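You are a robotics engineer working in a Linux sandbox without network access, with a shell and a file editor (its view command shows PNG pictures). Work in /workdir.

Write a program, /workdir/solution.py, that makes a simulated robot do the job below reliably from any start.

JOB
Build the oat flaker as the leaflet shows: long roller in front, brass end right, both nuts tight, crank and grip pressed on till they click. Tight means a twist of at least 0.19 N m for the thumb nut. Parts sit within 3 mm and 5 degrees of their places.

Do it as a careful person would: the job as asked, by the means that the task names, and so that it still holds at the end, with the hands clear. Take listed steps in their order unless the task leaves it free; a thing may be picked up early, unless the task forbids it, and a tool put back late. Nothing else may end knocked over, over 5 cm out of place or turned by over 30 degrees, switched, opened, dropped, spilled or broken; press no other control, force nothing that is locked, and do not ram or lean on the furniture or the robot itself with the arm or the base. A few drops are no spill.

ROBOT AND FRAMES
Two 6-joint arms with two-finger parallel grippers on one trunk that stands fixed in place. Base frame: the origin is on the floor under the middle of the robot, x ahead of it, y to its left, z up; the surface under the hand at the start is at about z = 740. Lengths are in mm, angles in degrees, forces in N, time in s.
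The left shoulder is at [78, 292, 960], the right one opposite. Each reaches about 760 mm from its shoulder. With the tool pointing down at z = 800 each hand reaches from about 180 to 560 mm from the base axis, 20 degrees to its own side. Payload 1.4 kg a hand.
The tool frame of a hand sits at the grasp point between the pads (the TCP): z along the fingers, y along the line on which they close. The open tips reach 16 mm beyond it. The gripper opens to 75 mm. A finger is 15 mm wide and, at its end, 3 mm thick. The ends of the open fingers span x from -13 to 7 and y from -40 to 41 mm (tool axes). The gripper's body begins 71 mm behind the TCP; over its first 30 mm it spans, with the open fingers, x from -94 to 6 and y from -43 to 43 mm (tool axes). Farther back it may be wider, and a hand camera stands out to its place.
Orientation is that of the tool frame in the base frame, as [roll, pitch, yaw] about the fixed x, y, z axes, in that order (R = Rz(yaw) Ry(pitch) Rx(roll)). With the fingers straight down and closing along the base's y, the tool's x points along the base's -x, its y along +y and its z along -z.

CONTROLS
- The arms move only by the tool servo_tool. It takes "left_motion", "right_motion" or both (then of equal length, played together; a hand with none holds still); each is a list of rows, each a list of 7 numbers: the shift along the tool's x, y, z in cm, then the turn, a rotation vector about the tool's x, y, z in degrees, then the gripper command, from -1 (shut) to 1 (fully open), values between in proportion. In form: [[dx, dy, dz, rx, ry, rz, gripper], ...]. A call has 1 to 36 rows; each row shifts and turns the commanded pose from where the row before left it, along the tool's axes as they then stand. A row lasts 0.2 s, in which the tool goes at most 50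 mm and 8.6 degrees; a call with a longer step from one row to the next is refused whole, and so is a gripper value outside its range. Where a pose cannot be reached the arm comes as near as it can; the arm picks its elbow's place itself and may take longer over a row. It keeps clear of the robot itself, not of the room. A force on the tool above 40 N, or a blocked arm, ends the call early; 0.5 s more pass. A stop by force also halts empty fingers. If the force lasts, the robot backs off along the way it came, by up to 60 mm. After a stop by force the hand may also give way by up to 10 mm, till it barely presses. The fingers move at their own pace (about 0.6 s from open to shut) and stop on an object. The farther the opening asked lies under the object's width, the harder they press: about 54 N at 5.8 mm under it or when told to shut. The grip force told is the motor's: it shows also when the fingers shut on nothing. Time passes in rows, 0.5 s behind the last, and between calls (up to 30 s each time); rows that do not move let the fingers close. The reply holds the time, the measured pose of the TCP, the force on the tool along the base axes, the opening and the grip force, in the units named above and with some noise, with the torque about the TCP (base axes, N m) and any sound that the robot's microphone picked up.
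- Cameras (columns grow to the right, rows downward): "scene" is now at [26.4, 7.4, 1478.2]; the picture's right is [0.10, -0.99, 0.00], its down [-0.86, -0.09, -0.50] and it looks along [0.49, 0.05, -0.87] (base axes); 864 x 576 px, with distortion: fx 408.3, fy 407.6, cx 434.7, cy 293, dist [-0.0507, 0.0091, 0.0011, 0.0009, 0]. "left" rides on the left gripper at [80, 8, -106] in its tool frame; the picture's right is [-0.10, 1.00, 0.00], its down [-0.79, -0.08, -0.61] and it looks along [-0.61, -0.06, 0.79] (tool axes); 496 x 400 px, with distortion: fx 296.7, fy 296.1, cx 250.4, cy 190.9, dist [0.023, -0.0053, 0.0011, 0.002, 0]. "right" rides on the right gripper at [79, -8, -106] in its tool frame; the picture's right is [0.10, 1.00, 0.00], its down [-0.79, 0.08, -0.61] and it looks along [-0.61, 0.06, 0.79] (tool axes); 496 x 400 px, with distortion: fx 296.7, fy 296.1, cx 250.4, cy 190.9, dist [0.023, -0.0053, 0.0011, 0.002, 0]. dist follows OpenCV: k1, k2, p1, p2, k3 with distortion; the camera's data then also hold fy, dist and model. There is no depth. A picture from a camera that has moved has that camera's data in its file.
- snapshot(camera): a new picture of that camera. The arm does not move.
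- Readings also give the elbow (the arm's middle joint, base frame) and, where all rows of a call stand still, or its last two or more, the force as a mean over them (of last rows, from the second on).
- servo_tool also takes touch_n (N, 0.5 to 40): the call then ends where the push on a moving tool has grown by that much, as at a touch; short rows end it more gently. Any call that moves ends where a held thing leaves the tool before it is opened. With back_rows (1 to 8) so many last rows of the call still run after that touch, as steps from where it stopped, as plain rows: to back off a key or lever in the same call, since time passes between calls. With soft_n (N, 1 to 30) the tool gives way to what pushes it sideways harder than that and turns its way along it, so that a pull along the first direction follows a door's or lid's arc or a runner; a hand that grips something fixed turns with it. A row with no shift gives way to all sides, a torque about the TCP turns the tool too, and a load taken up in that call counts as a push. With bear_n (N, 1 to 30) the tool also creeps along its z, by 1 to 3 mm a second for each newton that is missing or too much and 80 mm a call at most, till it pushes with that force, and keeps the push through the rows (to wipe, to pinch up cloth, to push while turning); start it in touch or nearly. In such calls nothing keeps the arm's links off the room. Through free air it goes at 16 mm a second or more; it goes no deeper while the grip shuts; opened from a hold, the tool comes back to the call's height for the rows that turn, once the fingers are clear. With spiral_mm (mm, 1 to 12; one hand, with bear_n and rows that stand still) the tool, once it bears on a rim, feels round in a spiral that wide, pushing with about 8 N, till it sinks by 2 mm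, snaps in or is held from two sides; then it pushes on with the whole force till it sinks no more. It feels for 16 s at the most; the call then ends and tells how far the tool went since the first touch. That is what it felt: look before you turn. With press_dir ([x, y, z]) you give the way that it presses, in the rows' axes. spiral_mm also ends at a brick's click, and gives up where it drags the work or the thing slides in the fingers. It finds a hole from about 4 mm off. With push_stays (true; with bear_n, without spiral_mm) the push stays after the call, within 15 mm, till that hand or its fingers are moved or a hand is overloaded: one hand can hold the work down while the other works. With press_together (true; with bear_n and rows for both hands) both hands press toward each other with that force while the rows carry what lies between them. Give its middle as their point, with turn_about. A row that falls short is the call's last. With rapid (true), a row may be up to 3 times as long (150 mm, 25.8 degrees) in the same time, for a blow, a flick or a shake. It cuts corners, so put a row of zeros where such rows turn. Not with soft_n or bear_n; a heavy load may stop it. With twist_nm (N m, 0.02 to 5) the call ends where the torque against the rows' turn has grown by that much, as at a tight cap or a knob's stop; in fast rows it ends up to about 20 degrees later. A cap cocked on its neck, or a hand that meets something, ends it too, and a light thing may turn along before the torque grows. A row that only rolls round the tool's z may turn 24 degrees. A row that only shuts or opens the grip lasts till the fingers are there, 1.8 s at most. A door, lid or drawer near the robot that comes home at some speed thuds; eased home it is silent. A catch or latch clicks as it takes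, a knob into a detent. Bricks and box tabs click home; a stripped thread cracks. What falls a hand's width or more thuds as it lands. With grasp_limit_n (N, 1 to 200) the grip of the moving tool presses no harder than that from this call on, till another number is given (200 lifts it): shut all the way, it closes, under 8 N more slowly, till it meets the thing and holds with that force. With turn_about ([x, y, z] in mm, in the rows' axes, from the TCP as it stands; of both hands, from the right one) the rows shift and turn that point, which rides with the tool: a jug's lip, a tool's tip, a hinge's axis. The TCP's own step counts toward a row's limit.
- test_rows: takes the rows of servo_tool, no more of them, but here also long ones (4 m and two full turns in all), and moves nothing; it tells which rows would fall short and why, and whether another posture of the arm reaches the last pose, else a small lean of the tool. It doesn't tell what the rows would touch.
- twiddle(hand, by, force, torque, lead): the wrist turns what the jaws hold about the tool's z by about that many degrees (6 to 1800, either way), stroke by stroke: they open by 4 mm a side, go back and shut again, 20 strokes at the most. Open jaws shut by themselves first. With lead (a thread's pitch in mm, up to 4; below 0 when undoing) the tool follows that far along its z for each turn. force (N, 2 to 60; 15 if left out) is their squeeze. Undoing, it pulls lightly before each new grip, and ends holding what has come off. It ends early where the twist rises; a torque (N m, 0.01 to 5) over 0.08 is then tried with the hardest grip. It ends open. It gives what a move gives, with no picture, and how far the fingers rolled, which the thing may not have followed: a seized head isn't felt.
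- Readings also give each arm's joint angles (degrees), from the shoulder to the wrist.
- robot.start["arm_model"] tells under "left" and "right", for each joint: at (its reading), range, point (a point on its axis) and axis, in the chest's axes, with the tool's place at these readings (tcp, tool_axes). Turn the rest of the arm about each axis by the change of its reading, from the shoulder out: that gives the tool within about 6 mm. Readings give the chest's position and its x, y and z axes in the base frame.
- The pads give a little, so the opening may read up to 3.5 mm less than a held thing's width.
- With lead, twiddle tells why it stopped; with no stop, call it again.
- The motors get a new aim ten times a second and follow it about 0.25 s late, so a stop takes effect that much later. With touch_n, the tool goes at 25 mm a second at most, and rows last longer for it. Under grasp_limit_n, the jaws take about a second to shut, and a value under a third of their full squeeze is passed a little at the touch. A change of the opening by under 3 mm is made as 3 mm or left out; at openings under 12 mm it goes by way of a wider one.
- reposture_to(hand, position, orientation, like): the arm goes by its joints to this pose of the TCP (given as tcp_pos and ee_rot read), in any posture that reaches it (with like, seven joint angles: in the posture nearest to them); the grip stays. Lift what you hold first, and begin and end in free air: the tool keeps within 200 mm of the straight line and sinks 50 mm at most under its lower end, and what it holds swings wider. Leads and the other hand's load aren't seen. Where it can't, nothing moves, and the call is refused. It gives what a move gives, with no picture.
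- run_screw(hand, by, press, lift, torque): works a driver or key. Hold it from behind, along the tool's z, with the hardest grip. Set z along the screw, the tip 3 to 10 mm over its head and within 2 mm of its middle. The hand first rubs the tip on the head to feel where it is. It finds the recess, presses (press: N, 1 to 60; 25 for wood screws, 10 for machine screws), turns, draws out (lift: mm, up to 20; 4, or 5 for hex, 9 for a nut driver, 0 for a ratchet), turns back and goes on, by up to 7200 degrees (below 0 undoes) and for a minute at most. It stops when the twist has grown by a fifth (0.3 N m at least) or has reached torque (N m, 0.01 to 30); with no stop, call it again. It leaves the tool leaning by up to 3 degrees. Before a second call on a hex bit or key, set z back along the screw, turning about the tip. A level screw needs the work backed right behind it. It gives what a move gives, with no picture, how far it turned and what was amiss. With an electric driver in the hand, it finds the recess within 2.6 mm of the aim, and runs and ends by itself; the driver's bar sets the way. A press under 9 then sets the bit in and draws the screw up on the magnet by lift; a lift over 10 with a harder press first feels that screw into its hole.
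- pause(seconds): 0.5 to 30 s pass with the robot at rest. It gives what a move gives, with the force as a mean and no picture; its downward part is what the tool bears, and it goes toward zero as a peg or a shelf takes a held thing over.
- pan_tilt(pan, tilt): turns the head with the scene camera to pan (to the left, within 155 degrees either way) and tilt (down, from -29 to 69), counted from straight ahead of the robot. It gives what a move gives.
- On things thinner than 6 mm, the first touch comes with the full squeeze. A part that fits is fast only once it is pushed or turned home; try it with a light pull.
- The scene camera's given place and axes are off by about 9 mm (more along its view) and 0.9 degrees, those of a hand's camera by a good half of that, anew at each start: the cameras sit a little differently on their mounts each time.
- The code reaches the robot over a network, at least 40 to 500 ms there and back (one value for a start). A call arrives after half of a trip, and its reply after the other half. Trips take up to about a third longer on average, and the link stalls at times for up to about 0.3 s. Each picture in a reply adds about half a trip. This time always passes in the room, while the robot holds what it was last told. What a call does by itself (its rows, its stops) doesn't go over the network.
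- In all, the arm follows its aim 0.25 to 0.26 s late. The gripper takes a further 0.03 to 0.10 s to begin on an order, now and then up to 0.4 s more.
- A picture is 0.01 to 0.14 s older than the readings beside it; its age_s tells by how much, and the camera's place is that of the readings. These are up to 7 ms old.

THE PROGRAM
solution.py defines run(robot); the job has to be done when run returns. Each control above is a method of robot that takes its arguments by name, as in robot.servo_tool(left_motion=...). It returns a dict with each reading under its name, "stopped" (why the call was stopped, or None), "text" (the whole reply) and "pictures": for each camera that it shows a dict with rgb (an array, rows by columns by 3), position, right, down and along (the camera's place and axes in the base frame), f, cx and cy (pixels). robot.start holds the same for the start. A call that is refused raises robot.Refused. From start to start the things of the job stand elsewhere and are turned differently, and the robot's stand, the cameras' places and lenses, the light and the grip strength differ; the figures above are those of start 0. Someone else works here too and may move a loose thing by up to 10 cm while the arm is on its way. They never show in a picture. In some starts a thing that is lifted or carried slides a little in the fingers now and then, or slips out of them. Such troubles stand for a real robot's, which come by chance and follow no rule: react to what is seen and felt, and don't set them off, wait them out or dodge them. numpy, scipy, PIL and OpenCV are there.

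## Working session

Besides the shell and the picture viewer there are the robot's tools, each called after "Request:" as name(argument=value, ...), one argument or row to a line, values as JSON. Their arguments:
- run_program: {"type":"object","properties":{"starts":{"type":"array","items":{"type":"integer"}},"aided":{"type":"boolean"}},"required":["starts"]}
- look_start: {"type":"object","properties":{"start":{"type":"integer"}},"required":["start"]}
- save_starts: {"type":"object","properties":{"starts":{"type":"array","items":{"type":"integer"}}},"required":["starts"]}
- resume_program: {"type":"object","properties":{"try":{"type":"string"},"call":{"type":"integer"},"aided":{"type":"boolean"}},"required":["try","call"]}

Start 0 reads:
time_s: 0.0
left_tcp_pos: [283.4, 176.7, 1028.3]
left_ee_rot: [-179.8, 0.0, -180.0]
left_ft_force: [0.1, 0.2, 0.3]
left_torque: [0.0, -0.01, 0.0]
left_grip_width: 74.9
left_gripper_force: 0.1
left_joint angles: [24.7, 5.7, 0.0, 87.6, 86.7, 89.8, 24.7]
left_elbow: [102.0, 280.9, 1223.0]
right_tcp_pos: [316.0, -105.4, 961.8]
right_ee_rot: [179.7, 0.0, -179.9]
right_ft_force: [0.1, -0.4, -0.7]
right_torque: [0.04, 0.01, -0.01]
right_grip_width: 74.9
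right_gripper_force: 0.0
right_joint angles: [32.8, 18.8, 0.0, 86.8, 74.3, 89.7, 32.7]
right_elbow: [147.9, -242.9, 1209.9]
chest position: [-0.0, 0.1, 959.9]
chest axes: [[1.0, 0.0, 0.0], [0.0, 1.0, 0.0], [0.0, 0.0, 1.0]]
head pan, tilt: [5.8, 60.3]
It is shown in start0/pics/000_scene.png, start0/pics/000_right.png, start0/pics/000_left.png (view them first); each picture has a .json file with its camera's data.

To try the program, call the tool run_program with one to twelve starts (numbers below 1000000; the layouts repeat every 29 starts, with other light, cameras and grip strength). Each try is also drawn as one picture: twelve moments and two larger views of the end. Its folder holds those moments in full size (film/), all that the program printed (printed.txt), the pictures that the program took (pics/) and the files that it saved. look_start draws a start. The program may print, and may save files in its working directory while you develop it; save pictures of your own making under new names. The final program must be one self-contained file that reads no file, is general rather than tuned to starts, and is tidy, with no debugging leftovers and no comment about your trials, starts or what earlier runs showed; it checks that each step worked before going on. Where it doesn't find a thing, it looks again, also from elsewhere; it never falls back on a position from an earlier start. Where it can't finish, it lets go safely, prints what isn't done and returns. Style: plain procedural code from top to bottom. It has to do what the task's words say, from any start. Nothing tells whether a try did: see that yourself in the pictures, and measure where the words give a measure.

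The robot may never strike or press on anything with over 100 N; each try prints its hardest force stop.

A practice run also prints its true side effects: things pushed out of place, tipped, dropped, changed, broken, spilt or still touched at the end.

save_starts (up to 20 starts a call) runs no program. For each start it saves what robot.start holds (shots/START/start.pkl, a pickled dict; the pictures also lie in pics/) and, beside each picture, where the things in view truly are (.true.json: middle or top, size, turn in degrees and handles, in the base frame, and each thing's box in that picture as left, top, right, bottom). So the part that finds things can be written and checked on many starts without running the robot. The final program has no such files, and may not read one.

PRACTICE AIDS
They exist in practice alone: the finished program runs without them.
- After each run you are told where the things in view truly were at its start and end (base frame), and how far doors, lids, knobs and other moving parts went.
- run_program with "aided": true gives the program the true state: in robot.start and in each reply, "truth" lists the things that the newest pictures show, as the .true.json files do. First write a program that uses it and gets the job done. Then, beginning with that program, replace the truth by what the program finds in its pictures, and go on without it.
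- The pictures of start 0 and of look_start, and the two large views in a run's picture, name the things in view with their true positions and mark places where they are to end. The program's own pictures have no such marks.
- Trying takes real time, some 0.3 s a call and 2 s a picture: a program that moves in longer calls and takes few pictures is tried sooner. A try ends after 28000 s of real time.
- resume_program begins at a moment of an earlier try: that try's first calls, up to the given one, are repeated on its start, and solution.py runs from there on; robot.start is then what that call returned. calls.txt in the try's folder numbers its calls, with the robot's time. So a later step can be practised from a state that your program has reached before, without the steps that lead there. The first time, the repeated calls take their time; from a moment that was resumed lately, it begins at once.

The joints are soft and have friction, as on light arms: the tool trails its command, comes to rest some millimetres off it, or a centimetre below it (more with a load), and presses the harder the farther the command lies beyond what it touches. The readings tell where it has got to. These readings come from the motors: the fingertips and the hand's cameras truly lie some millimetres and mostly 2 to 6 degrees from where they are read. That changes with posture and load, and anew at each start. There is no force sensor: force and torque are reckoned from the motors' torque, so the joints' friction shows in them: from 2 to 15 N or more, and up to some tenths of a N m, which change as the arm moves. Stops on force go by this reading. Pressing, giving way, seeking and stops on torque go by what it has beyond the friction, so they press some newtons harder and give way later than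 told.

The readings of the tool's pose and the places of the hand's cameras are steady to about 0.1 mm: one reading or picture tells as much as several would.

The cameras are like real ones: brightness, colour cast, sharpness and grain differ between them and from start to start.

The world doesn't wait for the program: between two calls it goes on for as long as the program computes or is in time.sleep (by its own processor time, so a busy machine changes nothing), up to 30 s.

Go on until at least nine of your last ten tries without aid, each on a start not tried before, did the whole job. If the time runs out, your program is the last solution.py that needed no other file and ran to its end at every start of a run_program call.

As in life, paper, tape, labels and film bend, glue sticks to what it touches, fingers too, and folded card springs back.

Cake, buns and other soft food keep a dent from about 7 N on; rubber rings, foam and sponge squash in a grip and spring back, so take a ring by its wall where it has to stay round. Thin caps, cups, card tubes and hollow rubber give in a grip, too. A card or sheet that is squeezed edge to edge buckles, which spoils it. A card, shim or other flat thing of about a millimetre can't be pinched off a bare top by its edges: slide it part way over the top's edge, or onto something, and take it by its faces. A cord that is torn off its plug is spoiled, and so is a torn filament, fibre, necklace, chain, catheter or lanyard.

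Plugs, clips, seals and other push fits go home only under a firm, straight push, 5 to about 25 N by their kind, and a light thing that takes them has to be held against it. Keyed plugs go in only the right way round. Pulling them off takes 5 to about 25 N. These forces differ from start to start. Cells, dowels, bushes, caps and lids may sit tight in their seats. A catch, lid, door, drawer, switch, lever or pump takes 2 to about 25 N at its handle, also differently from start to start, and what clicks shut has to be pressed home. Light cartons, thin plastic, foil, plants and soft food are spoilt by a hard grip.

```bash
cd /workdir; ls -laR . | head -50; cat start0/pics/*.json
```

```text
.:
total 16
drwxr-xr-x  4 agent agent 4096 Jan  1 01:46 .
drwxr-xr-x 22 root  root  4096 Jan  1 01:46 ..
drwxr-xr-x  2 agent agent 4096 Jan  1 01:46 pics
drwxr-xr-x  3 agent agent 4096 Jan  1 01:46 start0

./pics:
total 8
drwxr-xr-x 2 agent agent 4096 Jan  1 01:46 .
drwxr-xr-x 4 agent agent 4096 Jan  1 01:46 ..

./start0:
total 12
drwxr-xr-x 3 agent agent 4096 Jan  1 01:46 .
drwxr-xr-x 4 agent agent 4096 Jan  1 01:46 ..
drwxr-xr-x 2 agent agent 4096 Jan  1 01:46 pics

./start0/pics:
total 1292
drwxr-xr-x 2 agent agent   4096 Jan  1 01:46 .
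drwxr-xr-x 3 agent agent   4096 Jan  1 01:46 ..
-rw-r--r-- 1 agent agent    274 Jan  1  1970 000_left.json
-rw-r--r-- 1 agent agent 288480 Jan  1  1970 000_left.png
-rw-r--r-- 1 agent agent    272 Jan  1  1970 000_right.json
-rw-r--r-- 1 agent agent 275031 Jan  1  1970 000_right.png
-rw-r--r-- 1 agent agent    270 Jan  1  1970 000_scene.json
-rw-r--r-- 1 agent agent 730689 Jan  1  1970 000_scene.png
{"position": [203.2, 185.0, 1133.8], "right": [0.0971, 0.9953, -0.0043], "down": [0.7883, -0.0742, 0.6108], "along": [0.6077, -0.0627, -0.7917], "f": 296.7, "cx": 250.4, "cy": 190.9, "fy": 296.1, "dist": [0.023, -0.0053, 0.0011, 0.002, 0], "model": "radial", "age_s": 0.037}{"position": [237.1, -114.0, 1067.9], "right": [-0.1005, 0.9949, 0.0064], "down": [0.7885, 0.0757, 0.6103], "along": [0.6068, 0.0663, -0.7921], "f": 296.7, "cx": 250.4, "cy": 190.9, "fy": 296.1, "dist": [0.023, -0.0053, 0.0011, 0.002, 0], "model": "radial", "age_s": 0.05}{"position": [26.4, 7.4, 1478.2], "right": [0.1009, -0.9949, 0.0], "down": [-0.8639, -0.0876, -0.496], "along": [0.4935, 0.0501, -0.8683], "f": 408.3, "cx": 434.7, "cy": 293.0, "fy": 407.6, "dist": [-0.0507, 0.0091, 0.0011, 0.0009, 0], "model": "radial", "age_s": 0.027}
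```

View /workdir/start0/pics/000_scene.png

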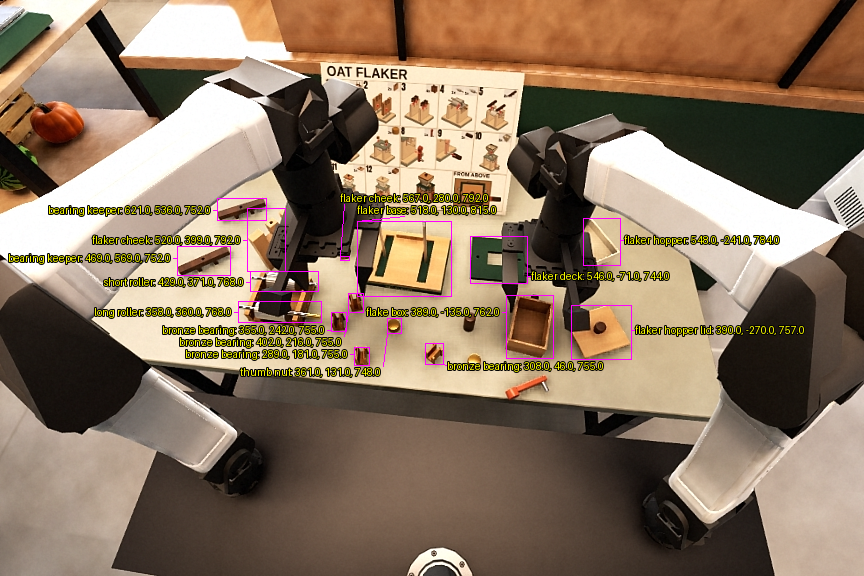

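View /workdir/start0/pics/000_right.png

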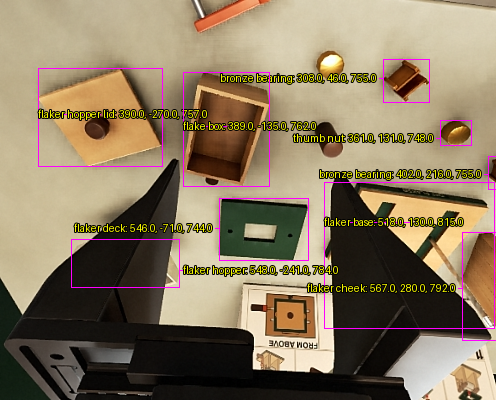

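View /workdir/start0/pics/000_left.png

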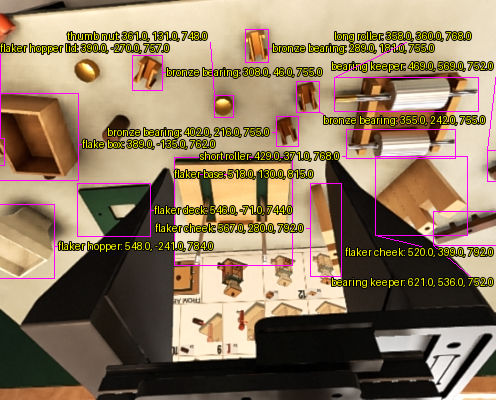

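Request:
save_starts(
  starts=[0,1,2,3,4,5,6,7,8,9,10,11,12,13,14,15,16,17,18,19],
)

```text
shots/0: start.pkl, pics/000_scene.true.json, pics/000_right.true.json, pics/000_left.true.json
shots/1: start.pkl, pics/000_scene.true.json, pics/000_right.true.json, pics/000_left.true.json
shots/2: start.pkl, pics/000_scene.true.json, pics/000_right.true.json, pics/000_left.true.json
shots/3: start.pkl, pics/000_scene.true.json, pics/000_right.true.json, pics/000_left.true.json
shots/4: start.pkl, pics/000_scene.true.json, pics/000_right.true.json, pics/000_left.true.json
shots/5: start.pkl, pics/000_scene.true.json, pics/000_right.true.json, pics/000_left.true.json
shots/6: start.pkl, pics/000_scene.true.json, pics/000_right.true.json, pics/000_left.true.json
shots/7: start.pkl, pics/000_scene.true.json, pics/000_right.true.json, pics/000_left.true.json
shots/8: start.pkl, pics/000_scene.true.json, pics/000_right.true.json, pics/000_left.true.json
shots/9: start.pkl, pics/000_scene.true.json, pics/000_right.true.json, pics/000_left.true.json
shots/10: start.pkl, pics/000_scene.true.json, pics/000_right.true.json, pics/000_left.true.json
shots/11: start.pkl, pics/000_scene.true.json, pics/000_right.true.json, pics/000_left.true.json
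shots/12: start.pkl, pics/000_scene.true.json, pics/000_right.true.json, pics/000_left.true.json
shots/13: start.pkl, pics/000_scene.true.json, pics/000_right.true.json, pics/000_left.true.json
shots/14: start.pkl, pics/000_scene.true.json, pics/000_right.true.json, pics/000_left.true.json
shots/15: start.pkl, pics/000_scene.true.json, pics/000_right.true.json, pics/000_left.true.json
shots/16: start.pkl, pics/000_scene.true.json, pics/000_right.true.json, pics/000_left.true.json
shots/17: start.pkl, pics/000_scene.true.json, pics/000_right.true.json, pics/000_left.true.json
shots/18: start.pkl, pics/000_scene.true.json, pics/000_right.true.json, pics/000_left.true.json
shots/19: start.pkl, pics/000_scene.true.json, pics/000_right.true.json, pics/000_left.true.json
```

```bash
nproc; free -g; python3 -c "import cv2, scipy, numpy, sys; print(cv2.__version__, scipy.__version__, numpy.__version__, sys.version)"; pip list 2>/dev/null
```

```text
2
               total        used        free      shared  buff/cache   available
Mem:               3           0           3           0           0           3
Swap:              0           0           0
4.12.0 1.16.1 2.3.5 3.13.15 (main, Aug  5 2026, 12:25:43) [GCC 15.3.0]
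```

```bash
cd /workdir; ls shots/0 shots/0/pics; python3 -c "
import json
for c in ['scene','left','right']:
    print(c)
    d=json.load(open('shots/0/pics/000_%s.true.json'%c))
    if isinstance(d,dict):
        for k,v in d.items():
            if isinstance(v,list):
                for x in v: print(k,x)
            else: print(k,v)
    else:
        for x in d: print(x)
"
python3 -c "
import pickle
d=pickle.load(open('shots/0/start.pkl','rb'))
for k,v in d.items():
    if k=='pictures':
        for c,p in v.items(): print(c,{a:(b if a!='rgb' else b.shape) for a,b in p.items()})
    else: print(k,v)
"
```

```text
shots/0:
pics
start.pkl

shots/0/pics:
000_left.json
000_left.png
000_left.true.json
000_right.json
000_right.png
000_right.true.json
000_scene.json
000_scene.png
000_scene.true.json
scene
time_s 0.0
things {'name': 'flaker base', 'centre': [518.0, 130.0, 815.0], 'size': [180.0, 140.0, 150.0], 'yaw': -93.0, 'tilt': 0, 'foot_top_z': [740.0, 890.0], 'box': [357, 221, 451, 296]}
things {'name': 'flaker cheek', 'centre': [567.0, 280.0, 792.0], 'size': [18.0, 110.0, 105.0], 'yaw': -74.0, 'tilt': 0, 'foot_top_z': [740.0, 845.0], 'box': [340, 256, 349, 260]}
things {'name': 'bearing keeper', 'centre': [621.0, 536.0, 752.0], 'size': [18.0, 110.0, 25.0], 'yaw': 29.0, 'tilt': 0, 'foot_top_z': [740.0, 765.0], 'box': [217, 198, 266, 220]}
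things {'name': 'bronze bearing', 'centre': [355.0, 242.0, 755.0], 'size': [25.0, 22.0, 30.0], 'yaw': 10.0, 'tilt': 0, 'foot_top_z': [740.0, 770.0], 'box': [331, 312, 346, 331]}
things {'name': 'bronze bearing', 'centre': [289.0, 181.0, 755.0], 'size': [25.0, 22.0, 30.0], 'yaw': 7.0, 'tilt': 0, 'foot_top_z': [740.0, 770.0], 'box': [354, 347, 369, 365]}
things {'name': 'flaker cheek', 'centre': [520.0, 399.0, 792.0], 'size': [18.0, 110.0, 105.0], 'yaw': -123.0, 'tilt': 0, 'foot_top_z': [740.0, 845.0], 'box': [247, 208, 285, 271]}
things {'name': 'bearing keeper', 'centre': [469.0, 569.0, 752.0], 'size': [18.0, 110.0, 25.0], 'yaw': 37.0, 'tilt': 0, 'foot_top_z': [740.0, 765.0], 'box': [177, 246, 230, 275]}
things {'name': 'bronze bearing', 'centre': [308.0, 46.0, 755.0], 'size': [25.0, 22.0, 30.0], 'yaw': 145.0, 'tilt': 0, 'foot_top_z': [740.0, 770.0], 'box': [425, 343, 443, 364]}
things {'name': 'bronze bearing', 'centre': [402.0, 216.0, 755.0], 'size': [25.0, 22.0, 30.0], 'yaw': 19.0, 'tilt': 0, 'foot_top_z': [740.0, 770.0], 'box': [348, 293, 363, 312]}
things {'name': 'long roller', 'centre': [358.0, 360.0, 768.0], 'size': [36.0, 36.0, 170.0], 'yaw': 179.0, 'tilt': 90, 'foot_top_z': [747.0, 789.0], 'box': [238, 301, 321, 322]}
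things {'name': 'short roller', 'centre': [429.0, 371.0, 768.0], 'size': [36.0, 36.0, 144.0], 'yaw': 179.0, 'tilt': 90, 'foot_top_z': [747.0, 789.0], 'box': [250, 271, 318, 291]}
things {'name': 'flaker deck', 'centre': [546.0, -71.0, 744.0], 'size': [120.0, 110.0, 8.0], 'yaw': -90.0, 'tilt': 0, 'foot_top_z': [740.0, 748.0], 'box': [470, 236, 527, 283]}
things {'name': 'flaker hopper', 'centre': [548.0, -241.0, 784.0], 'size': [96.0, 86.0, 88.0], 'yaw': -149.0, 'tilt': 0, 'foot_top_z': [740.0, 828.0], 'box': [583, 218, 620, 265]}
things {'name': 'flaker hopper lid', 'centre': [390.0, -270.0, 757.0], 'size': [100.0, 90.0, 34.0], 'yaw': 113.0, 'tilt': 0, 'foot_top_z': [740.0, 774.0], 'box': [571, 305, 631, 359]}
things {'name': 'flake box', 'centre': [389.0, -135.0, 762.0], 'size': [70.0, 118.0, 45.0], 'yaw': 80.0, 'tilt': 0, 'foot_top_z': [740.0, 785.0], 'box': [506, 295, 553, 358]}
things {'name': 'thumb nut', 'centre': [361.0, 131.0, 748.0], 'size': [25.0, 25.0, 16.0], 'yaw': -62.0, 'tilt': 0, 'foot_top_z': [740.0, 756.0], 'box': [387, 318, 401, 333]}
left
time_s 0.0
things {'name': 'flaker base', 'centre': [518.0, 130.0, 815.0], 'size': [180.0, 140.0, 150.0], 'yaw': -93.0, 'tilt': 0, 'foot_top_z': [740.0, 890.0], 'box': [174, 157, 292, 265]}
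things {'name': 'flaker cheek', 'centre': [567.0, 280.0, 792.0], 'size': [18.0, 110.0, 105.0], 'yaw': -74.0, 'tilt': 0, 'foot_top_z': [740.0, 845.0], 'box': [310, 183, 341, 276]}
things {'name': 'bearing keeper', 'centre': [621.0, 536.0, 752.0], 'size': [18.0, 110.0, 25.0], 'yaw': 29.0, 'tilt': 0, 'foot_top_z': [740.0, 765.0], 'box': [433, 211, 507, 245]}
things {'name': 'bronze bearing', 'centre': [355.0, 242.0, 755.0], 'size': [25.0, 22.0, 30.0], 'yaw': 10.0, 'tilt': 0, 'foot_top_z': [740.0, 770.0], 'box': [296, 81, 319, 112]}
things {'name': 'bronze bearing', 'centre': [289.0, 181.0, 755.0], 'size': [25.0, 22.0, 30.0], 'yaw': 7.0, 'tilt': 0, 'foot_top_z': [740.0, 770.0], 'box': [245, 29, 268, 62]}
things {'name': 'flaker cheek', 'centre': [520.0, 399.0, 792.0], 'size': [18.0, 110.0, 105.0], 'yaw': -123.0, 'tilt': 0, 'foot_top_z': [740.0, 845.0], 'box': [375, 156, 467, 235]}
things {'name': 'bearing keeper', 'centre': [469.0, 569.0, 752.0], 'size': [18.0, 110.0, 25.0], 'yaw': 37.0, 'tilt': 0, 'foot_top_z': [740.0, 765.0], 'box': [487, 150, 517, 181]}
things {'name': 'bronze bearing', 'centre': [308.0, 46.0, 755.0], 'size': [25.0, 22.0, 30.0], 'yaw': 145.0, 'tilt': 0, 'foot_top_z': [740.0, 770.0], 'box': [132, 55, 162, 90]}
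things {'name': 'bronze bearing', 'centre': [402.0, 216.0, 755.0], 'size': [25.0, 22.0, 30.0], 'yaw': 19.0, 'tilt': 0, 'foot_top_z': [740.0, 770.0], 'box': [276, 116, 298, 146]}
things {'name': 'long roller', 'centre': [358.0, 360.0, 768.0], 'size': [36.0, 36.0, 170.0], 'yaw': 179.0, 'tilt': 90, 'foot_top_z': [747.0, 789.0], 'box': [334, 77, 478, 111]}
things {'name': 'short roller', 'centre': [429.0, 371.0, 768.0], 'size': [36.0, 36.0, 144.0], 'yaw': 179.0, 'tilt': 90, 'foot_top_z': [747.0, 789.0], 'box': [346, 129, 455, 158]}
things {'name': 'flaker deck', 'centre': [546.0, -71.0, 744.0], 'size': [120.0, 110.0, 8.0], 'yaw': -90.0, 'tilt': 0, 'foot_top_z': [740.0, 748.0], 'box': [77, 183, 150, 236]}
things {'name': 'flaker hopper', 'centre': [548.0, -241.0, 784.0], 'size': [96.0, 86.0, 88.0], 'yaw': -149.0, 'tilt': 0, 'foot_top_z': [740.0, 828.0], 'box': [-14, 204, 54, 278]}
things {'name': 'flaker hopper lid', 'centre': [390.0, -270.0, 757.0], 'size': [100.0, 90.0, 34.0], 'yaw': 113.0, 'tilt': 0, 'foot_top_z': [740.0, 774.0], 'box': [-13, 138, 4, 165]}
things {'name': 'flake box', 'centre': [389.0, -135.0, 762.0], 'size': [70.0, 118.0, 45.0], 'yaw': 80.0, 'tilt': 0, 'foot_top_z': [740.0, 785.0], 'box': [-13, 93, 78, 180]}
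things {'name': 'thumb nut', 'centre': [361.0, 131.0, 748.0], 'size': [25.0, 25.0, 16.0], 'yaw': -62.0, 'tilt': 0, 'foot_top_z': [740.0, 756.0], 'box': [214, 95, 233, 117]}
right
time_s 0.0
things {'name': 'flaker base', 'centre': [518.0, 130.0, 815.0], 'size': [180.0, 140.0, 150.0], 'yaw': -93.0, 'tilt': 0, 'foot_top_z': [740.0, 890.0], 'box': [324, 182, 494, 328]}
things {'name': 'flaker cheek', 'centre': [567.0, 280.0, 792.0], 'size': [18.0, 110.0, 105.0], 'yaw': -74.0, 'tilt': 0, 'foot_top_z': [740.0, 845.0], 'box': [462, 232, 518, 340]}
things {'name': 'bearing keeper', 'centre': [621.0, 536.0, 752.0], 'size': [18.0, 110.0, 25.0], 'yaw': 29.0, 'tilt': 0, 'foot_top_z': [740.0, 765.0]}
things {'name': 'bronze bearing', 'centre': [355.0, 242.0, 755.0], 'size': [25.0, 22.0, 30.0], 'yaw': 10.0, 'tilt': 0, 'foot_top_z': [740.0, 770.0]}
things {'name': 'bronze bearing', 'centre': [289.0, 181.0, 755.0], 'size': [25.0, 22.0, 30.0], 'yaw': 7.0, 'tilt': 0, 'foot_top_z': [740.0, 770.0]}
things {'name': 'flaker cheek', 'centre': [520.0, 399.0, 792.0], 'size': [18.0, 110.0, 105.0], 'yaw': -123.0, 'tilt': 0, 'foot_top_z': [740.0, 845.0]}
things {'name': 'bearing keeper', 'centre': [469.0, 569.0, 752.0], 'size': [18.0, 110.0, 25.0], 'yaw': 37.0, 'tilt': 0, 'foot_top_z': [740.0, 765.0]}
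things {'name': 'bronze bearing', 'centre': [308.0, 46.0, 755.0], 'size': [25.0, 22.0, 30.0], 'yaw': 145.0, 'tilt': 0, 'foot_top_z': [740.0, 770.0], 'box': [383, 59, 429, 102]}
things {'name': 'bronze bearing', 'centre': [402.0, 216.0, 755.0], 'size': [25.0, 22.0, 30.0], 'yaw': 19.0, 'tilt': 0, 'foot_top_z': [740.0, 770.0], 'box': [488, 156, 517, 189]}
things {'name': 'long roller', 'centre': [358.0, 360.0, 768.0], 'size': [36.0, 36.0, 170.0], 'yaw': 179.0, 'tilt': 90, 'foot_top_z': [747.0, 789.0]}
things {'name': 'short roller', 'centre': [429.0, 371.0, 768.0], 'size': [36.0, 36.0, 144.0], 'yaw': 179.0, 'tilt': 90, 'foot_top_z': [747.0, 789.0]}
things {'name': 'flaker deck', 'centre': [546.0, -71.0, 744.0], 'size': [120.0, 110.0, 8.0], 'yaw': -90.0, 'tilt': 0, 'foot_top_z': [740.0, 748.0], 'box': [219, 198, 308, 260]}
things {'name': 'flaker hopper', 'centre': [548.0, -241.0, 784.0], 'size': [96.0, 86.0, 88.0], 'yaw': -149.0, 'tilt': 0, 'foot_top_z': [740.0, 828.0], 'box': [71, 239, 179, 287]}
things {'name': 'flaker hopper lid', 'centre': [390.0, -270.0, 757.0], 'size': [100.0, 90.0, 34.0], 'yaw': 113.0, 'tilt': 0, 'foot_top_z': [740.0, 774.0], 'box': [38, 68, 162, 166]}
things {'name': 'flake box', 'centre': [389.0, -135.0, 762.0], 'size': [70.0, 118.0, 45.0], 'yaw': 80.0, 'tilt': 0, 'foot_top_z': [740.0, 785.0], 'box': [183, 72, 269, 186]}
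things {'name': 'thumb nut', 'centre': [361.0, 131.0, 748.0], 'size': [25.0, 25.0, 16.0], 'yaw': -62.0, 'tilt': 0, 'foot_top_z': [740.0, 756.0], 'box': [440, 120, 471, 145]}
stopped None
text time_s: 0.0
left_tcp_pos: [283.4, 176.7, 1028.3]
left_ee_rot: [-179.8, 0.0, -180.0]
left_ft_force: [0.1, 0.2, 0.3]
left_torque: [0.0, -0.01, 0.0]
left_grip_width: 74.9
left_gripper_force: 0.1
left_joint angles: [24.7, 5.7, 0.0, 87.6, 86.7, 89.8, 24.7]
left_elbow: [102.0, 280.9, 1223.0]
right_tcp_pos: [316.0, -105.4, 961.8]
right_ee_rot: [179.7, 0.0, -179.9]
right_ft_force: [0.1, -0.4, -0.7]
right_torque: [0.04, 0.01, -0.01]
right_grip_width: 74.9
right_gripper_force: 0.0
right_joint angles: [32.8, 18.8, 0.0, 86.8, 74.3, 89.7, 32.7]
right_elbow: [147.9, -242.9, 1209.9]
chest position: [-0.0, 0.1, 959.9]
chest axes: [[1.0, 0.0, 0.0], [0.0, 1.0, 0.0], [0.0, 0.0, 1.0]]
head pan, tilt: [5.8, 60.3]
time_s 0.0
left_tcp_pos [283.4, 176.7, 1028.3]
left_ee_rot [-179.8, 0.0, -180.0]
left_ft_force [0.1, 0.2, 0.3]
left_torque [0.0, -0.01, 0.0]
left_grip_width 74.9
left_gripper_force 0.1
left_joint angles [24.7, 5.7, 0.0, 87.6, 86.7, 89.8, 24.7]
left_elbow [102.0, 280.9, 1223.0]
right_tcp_pos [316.0, -105.4, 961.8]
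right_ee_rot [179.7, 0.0, -179.9]
right_ft_force [0.1, -0.4, -0.7]
right_torque [0.04, 0.01, -0.01]
right_grip_width 74.9
right_gripper_force 0.0
right_joint angles [32.8, 18.8, 0.0, 86.8, 74.3, 89.7, 32.7]
right_elbow [147.9, -242.9, 1209.9]
chest position [-0.0, 0.1, 959.9]
chest axes [[1.0, 0.0, 0.0], [0.0, 1.0, 0.0], [0.0, 0.0, 1.0]]
head pan, tilt [5.8, 60.3]
scene {'position': array([  26.4,    7.4, 1478.2]), 'right': array([ 0.1009, -0.9949,  0.    ]), 'down': array([-0.8639, -0.0876, -0.496 ]), 'along': array([ 0.4935,  0.0501, -0.8683]), 'f': 408.3, 'cx': 434.7, 'cy': 293.0, 'fy': 407.6, 'dist': array([-0.0507,  0.0091,  0.0011,  0.0009,  0.    ]), 'model': 'radial', 'age_s': 0.027, 'rgb': (576, 864, 3)}
right {'position': array([ 237.1, -114. , 1067.9]), 'right': array([-0.1005,  0.9949,  0.0064]), 'down': array([0.7885, 0.0757, 0.6103]), 'along': array([ 0.6068,  0.0663, -0.7921]), 'f': 296.7, 'cx': 250.4, 'cy': 190.9, 'fy': 296.1, 'dist': array([ 0.023 , -0.0053,  0.0011,  0.002 ,  0.    ]), 'model': 'radial', 'age_s': 0.05, 'rgb': (400, 496, 3)}
left {'position': array([ 203.2,  185. , 1133.8]), 'right': array([ 0.0971,  0.9953, -0.0043]), 'down': array([ 0.7883, -0.0742,  0.6108]), 'along': array([ 0.6077, -0.0627, -0.7917]), 'f': 296.7, 'cx': 250.4, 'cy': 190.9, 'fy': 296.1, 'dist': array([ 0.023 , -0.0053,  0.0011,  0.002 ,  0.    ]), 'model': 'radial', 'age_s': 0.037, 'rgb': (400, 496, 3)}
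arm_model {'left': {'at': [24.66, 5.67, 0.0, 87.58, 86.67, 89.78, 24.65], 'range': [[-148.0, 173.0], [-88.0, 118.0], [0.0, 0.0], [2.0, 175.0], [-88.0, 88.0], [2.0, 178.0], [-118.0, 118.0]], 'point': [[60.0, 300.0, -40.9], [78.2, 291.6, 0.0], [78.2, 291.6, 0.0], [101.9, 280.8, 262.7], [327.2, 177.3, 308.7], [363.2, 160.8, 234.8], [327.3, 177.1, 199.4]], 'axis': [[0.0, 0.0, -1.0], [0.4173, 0.9088, 0.0], [0.0, 0.0, 0.0], [0.4173, 0.9088, 0.0], [0.4173, 0.9088, 0.0], [0.9088, -0.4173, 0.0014], [0.0003, 0.004, 1.0]], 'slides': [False, False, False, False, False, False, False], 'tcp': [283.3, 176.6, 68.4], 'tool_axes': [[-1.0, 0.0002, 0.0003], [0.0002, 1.0, -0.004], [-0.0003, -0.004, -1.0]]}, 'right': {'at': [32.83, 18.78, 0.0, 86.76, 74.31, 89.7, 32.69], 'range': [[-148.0, 173.0], [-88.0, 118.0], [0.0, 0.0], [2.0, 175.0], [-88.0, 88.0], [2.0, 178.0], [-118.0, 118.0]], 'point': [[60.0, -300.0, -40.9], [76.8, -289.1, 0.0], [76.8, -289.1, 0.0], [148.2, -243.0, 249.9], [360.1, -106.4, 242.1], [393.4, -84.9, 168.2], [360.2, -106.1, 132.8]], 'axis': [[0.0, 0.0, 1.0], [-0.5422, 0.8403, 0.0], [0.0, 0.0, 0.0], [-0.5422, 0.8403, 0.0], [-0.5422, 0.8403, 0.0], [-0.8403, -0.5421, -0.0026], [-0.0007, 0.0058, -1.0]], 'slides': [False, False, False, False, False, False, False], 'tcp': [316.1, -105.4, 1.8], 'tool_axes': [[-1.0, -0.0025, 0.0007], [-0.0025, 1.0, 0.0058], [-0.0007, 0.0058, -1.0]]}}
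```

View /workdir/shots/0/pics/000_scene.png

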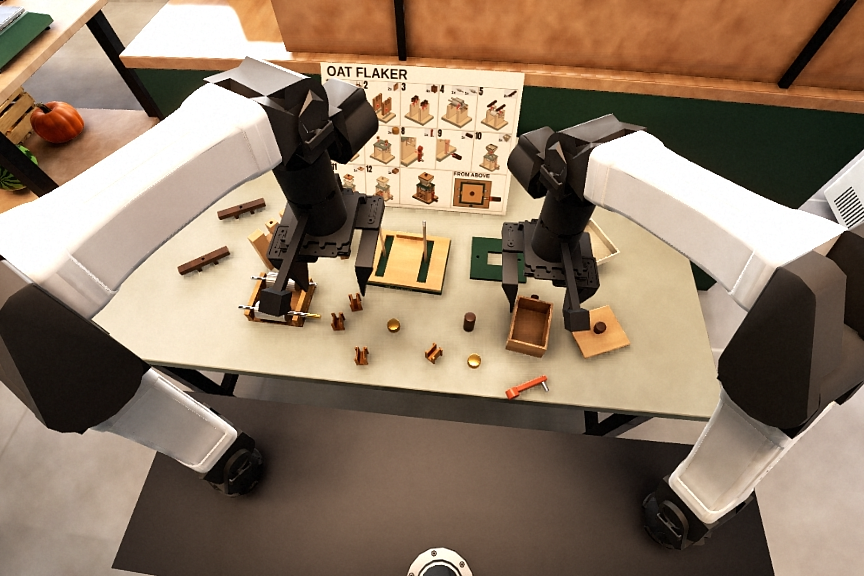

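```bash
cd /workdir; cat > tr.py <<'E'
import json,sys
for s in sys.argv[1:]:
    print('--- start',s)
    seen=set()
    for c in ['scene','left','right']:
        d=json.load(open('shots/%s/pics/000_%s.true.json'%(s,c)))
        for x in d['things']:
            k=(x['name'],tuple(x['centre']))
            if k in seen: continue
            seen.add(k)
            print('  %-18s'%x['name'],x['centre'],x['size'],x['yaw'],x['tilt'],{a:b for a,b in x.items() if a not in('name','centre','size','yaw','tilt','box','foot_top_z')})
E
python3 tr.py 1 2 3
python3 -c "
import cv2,numpy as np
ims=[cv2.imread('shots/%d/pics/000_scene.png'%i)[40:460,60:780] for i in range(1,7)]
cv2.imwrite('/tmp/m.png',np.vstack([np.hstack(ims[i:i+2]) for i in (0,2,4)]))
"
```

```text
--- start 1
  flaker base        [527.0, 81.0, 815.0] [180.0, 140.0, 150.0] -92.0 0 {}
  flaker cheek       [564.0, 213.0, 792.0] [18.0, 110.0, 105.0] -88.0 0 {}
  bearing keeper     [710.0, 431.0, 752.0] [18.0, 110.0, 25.0] 138.0 0 {}
  bronze bearing     [473.0, 227.0, 755.0] [25.0, 22.0, 30.0] 40.0 0 {}
  bronze bearing     [355.0, 204.0, 755.0] [25.0, 22.0, 30.0] 157.0 0 {}
  flaker cheek       [566.0, 291.0, 792.0] [18.0, 110.0, 105.0] -63.0 0 {}
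  bearing keeper     [578.0, 463.0, 752.0] [18.0, 110.0, 25.0] 42.0 0 {}
  bronze bearing     [363.0, 63.0, 755.0] [25.0, 22.0, 30.0] 137.0 0 {}
  bronze bearing     [377.0, -42.0, 755.0] [25.0, 22.0, 30.0] 4.0 0 {}
  long roller        [353.0, 321.0, 768.0] [36.0, 36.0, 170.0] -175.0 90 {}
  short roller       [421.0, 340.0, 768.0] [36.0, 36.0, 144.0] -175.0 90 {}
  flaker deck        [584.0, -134.0, 744.0] [120.0, 110.0, 8.0] -82.0 0 {}
  flaker hopper      [563.0, -275.0, 784.0] [96.0, 86.0, 88.0] -101.0 0 {}
  flaker hopper lid  [428.0, -293.0, 757.0] [100.0, 90.0, 34.0] -25.0 0 {}
  flake box          [430.0, -161.0, 762.0] [70.0, 118.0, 45.0] -92.0 0 {}
  thumb nut          [370.0, -2.0, 748.0] [25.0, 25.0, 16.0] -91.0 0 {}
--- start 2
  flaker base        [560.0, 26.0, 815.0] [180.0, 140.0, 150.0] -101.0 0 {}
  flaker cheek       [533.0, 169.0, 792.0] [18.0, 110.0, 105.0] -89.0 0 {}
  bearing keeper     [617.0, 292.0, 752.0] [18.0, 110.0, 25.0] 92.0 0 {}
  bronze bearing     [350.0, 118.0, 755.0] [25.0, 22.0, 30.0] -26.0 0 {}
  flaker cheek       [594.0, 208.0, 792.0] [18.0, 110.0, 105.0] -89.0 0 {}
  bearing keeper     [525.0, 414.0, 752.0] [18.0, 110.0, 25.0] 55.0 0 {}
  bronze bearing     [423.0, 131.0, 755.0] [25.0, 22.0, 30.0] 121.0 0 {}
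  bronze bearing     [307.0, 269.0, 755.0] [25.0, 22.0, 30.0] 12.0 0 {}
  long roller        [379.0, 269.0, 768.0] [36.0, 36.0, 170.0] 175.0 90 {}
  short roller       [450.0, 275.0, 768.0] [36.0, 36.0, 144.0] 175.0 90 {}
  flaker deck        [583.0, -180.0, 744.0] [120.0, 110.0, 8.0] -82.0 0 {}
  flaker hopper lid  [461.0, -474.0, 757.0] [100.0, 90.0, 34.0] 98.0 0 {}
  flake box          [439.0, -191.0, 762.0] [70.0, 118.0, 45.0] 85.0 0 {}
  thumb nut          [350.0, 36.0, 748.0] [25.0, 25.0, 16.0] 61.0 0 {}
  thumb nut          [407.0, -17.0, 748.0] [25.0, 25.0, 16.0] 82.0 0 {}
  crank arm          [511.0, -324.0, 750.0] [82.0, 22.0, 28.0] -79.0 90 {}
--- start 3
  flaker base        [568.0, 21.0, 815.0] [180.0, 140.0, 150.0] 1.0 0 {}
  flaker cheek       [617.0, 168.0, 792.0] [18.0, 110.0, 105.0] -81.0 0 {}
  bearing keeper     [485.0, 420.0, 752.0] [18.0, 110.0, 25.0] -151.0 0 {}
  bronze bearing     [395.0, 99.0, 755.0] [25.0, 22.0, 30.0] -18.0 0 {}
  bronze bearing     [328.0, 156.0, 755.0] [25.0, 22.0, 30.0] 166.0 0 {}
  flaker cheek       [627.0, 251.0, 792.0] [18.0, 110.0, 105.0] -82.0 0 {}
  bearing keeper     [598.0, 456.0, 752.0] [18.0, 110.0, 25.0] -58.0 0 {}
  bronze bearing     [430.0, -63.0, 755.0] [25.0, 22.0, 30.0] -143.0 0 {}
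  bronze bearing     [528.0, 153.0, 755.0] [25.0, 22.0, 30.0] 108.0 0 {}
  long roller        [400.0, 260.0, 768.0] [36.0, 36.0, 170.0] 168.0 90 {}
  short roller       [471.0, 258.0, 768.0] [36.0, 36.0, 144.0] 168.0 90 {}
  flaker deck        [558.0, -187.0, 744.0] [120.0, 110.0, 8.0] 68.0 0 {}
  flaker hopper      [639.0, -352.0, 784.0] [96.0, 86.0, 88.0] -129.0 0 {}
  flaker hopper lid  [446.0, -408.0, 757.0] [100.0, 90.0, 34.0] -151.0 0 {}
  flake box          [382.0, -265.0, 762.0] [70.0, 118.0, 45.0] -3.0 0 {}
  thumb nut          [379.0, 18.0, 748.0] [25.0, 25.0, 16.0] -107.0 0 {}
```

View /tmp/m.png

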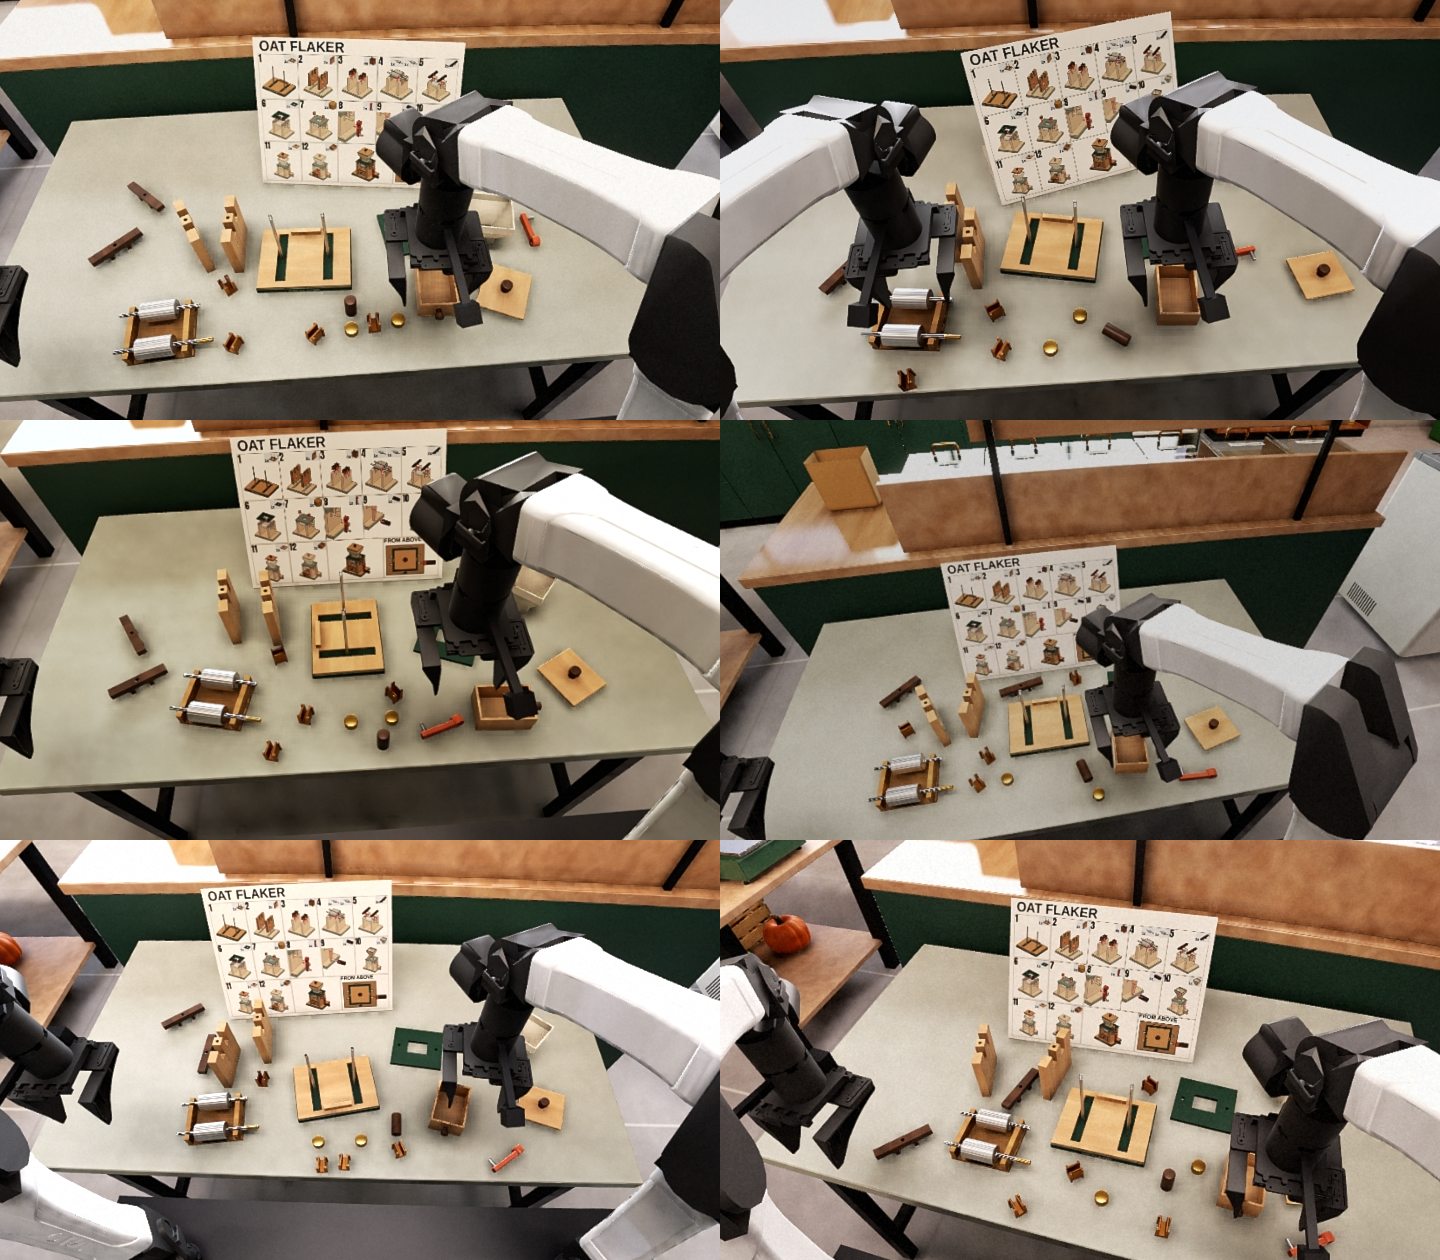

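Request:
save_starts(
  starts=[20,21,22,23,24,25,26,27,28,29,30,31],
)

```text
shots/20: start.pkl, pics/000_scene.true.json, pics/000_right.true.json, pics/000_left.true.json
shots/21: start.pkl, pics/000_scene.true.json, pics/000_right.true.json, pics/000_left.true.json
shots/22: start.pkl, pics/000_scene.true.json, pics/000_right.true.json, pics/000_left.true.json
shots/23: start.pkl, pics/000_scene.true.json, pics/000_right.true.json, pics/000_left.true.json
shots/24: start.pkl, pics/000_scene.true.json, pics/000_right.true.json, pics/000_left.true.json
shots/25: start.pkl, pics/000_scene.true.json, pics/000_right.true.json, pics/000_left.true.json
shots/26: start.pkl, pics/000_scene.true.json, pics/000_right.true.json, pics/000_left.true.json
shots/27: start.pkl, pics/000_scene.true.json, pics/000_right.true.json, pics/000_left.true.json
shots/28: start.pkl, pics/000_scene.true.json, pics/000_right.true.json, pics/000_left.true.json
shots/29: start.pkl, pics/000_scene.true.json, pics/000_right.true.json, pics/000_left.true.json
shots/30: start.pkl, pics/000_scene.true.json, pics/000_right.true.json, pics/000_left.true.json
shots/31: start.pkl, pics/000_scene.true.json, pics/000_right.true.json, pics/000_left.true.json
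```

```bash
cd /workdir; python3 -c "
import cv2,numpy as np
for k,r in enumerate([range(7,15),range(15,23),range(23,31)]):
    ims=[cv2.putText(cv2.imread('shots/%d/pics/000_scene.png'%i)[60:460,60:780].copy(),str(i),(5,25),0,1,(255,0,255),2) for i in r]
    cv2.imwrite('/tmp/m%d.png'%k,np.vstack([np.hstack(ims[i:i+2]) for i in (0,2,4,6)]))
"
```

```text
(no output)
```

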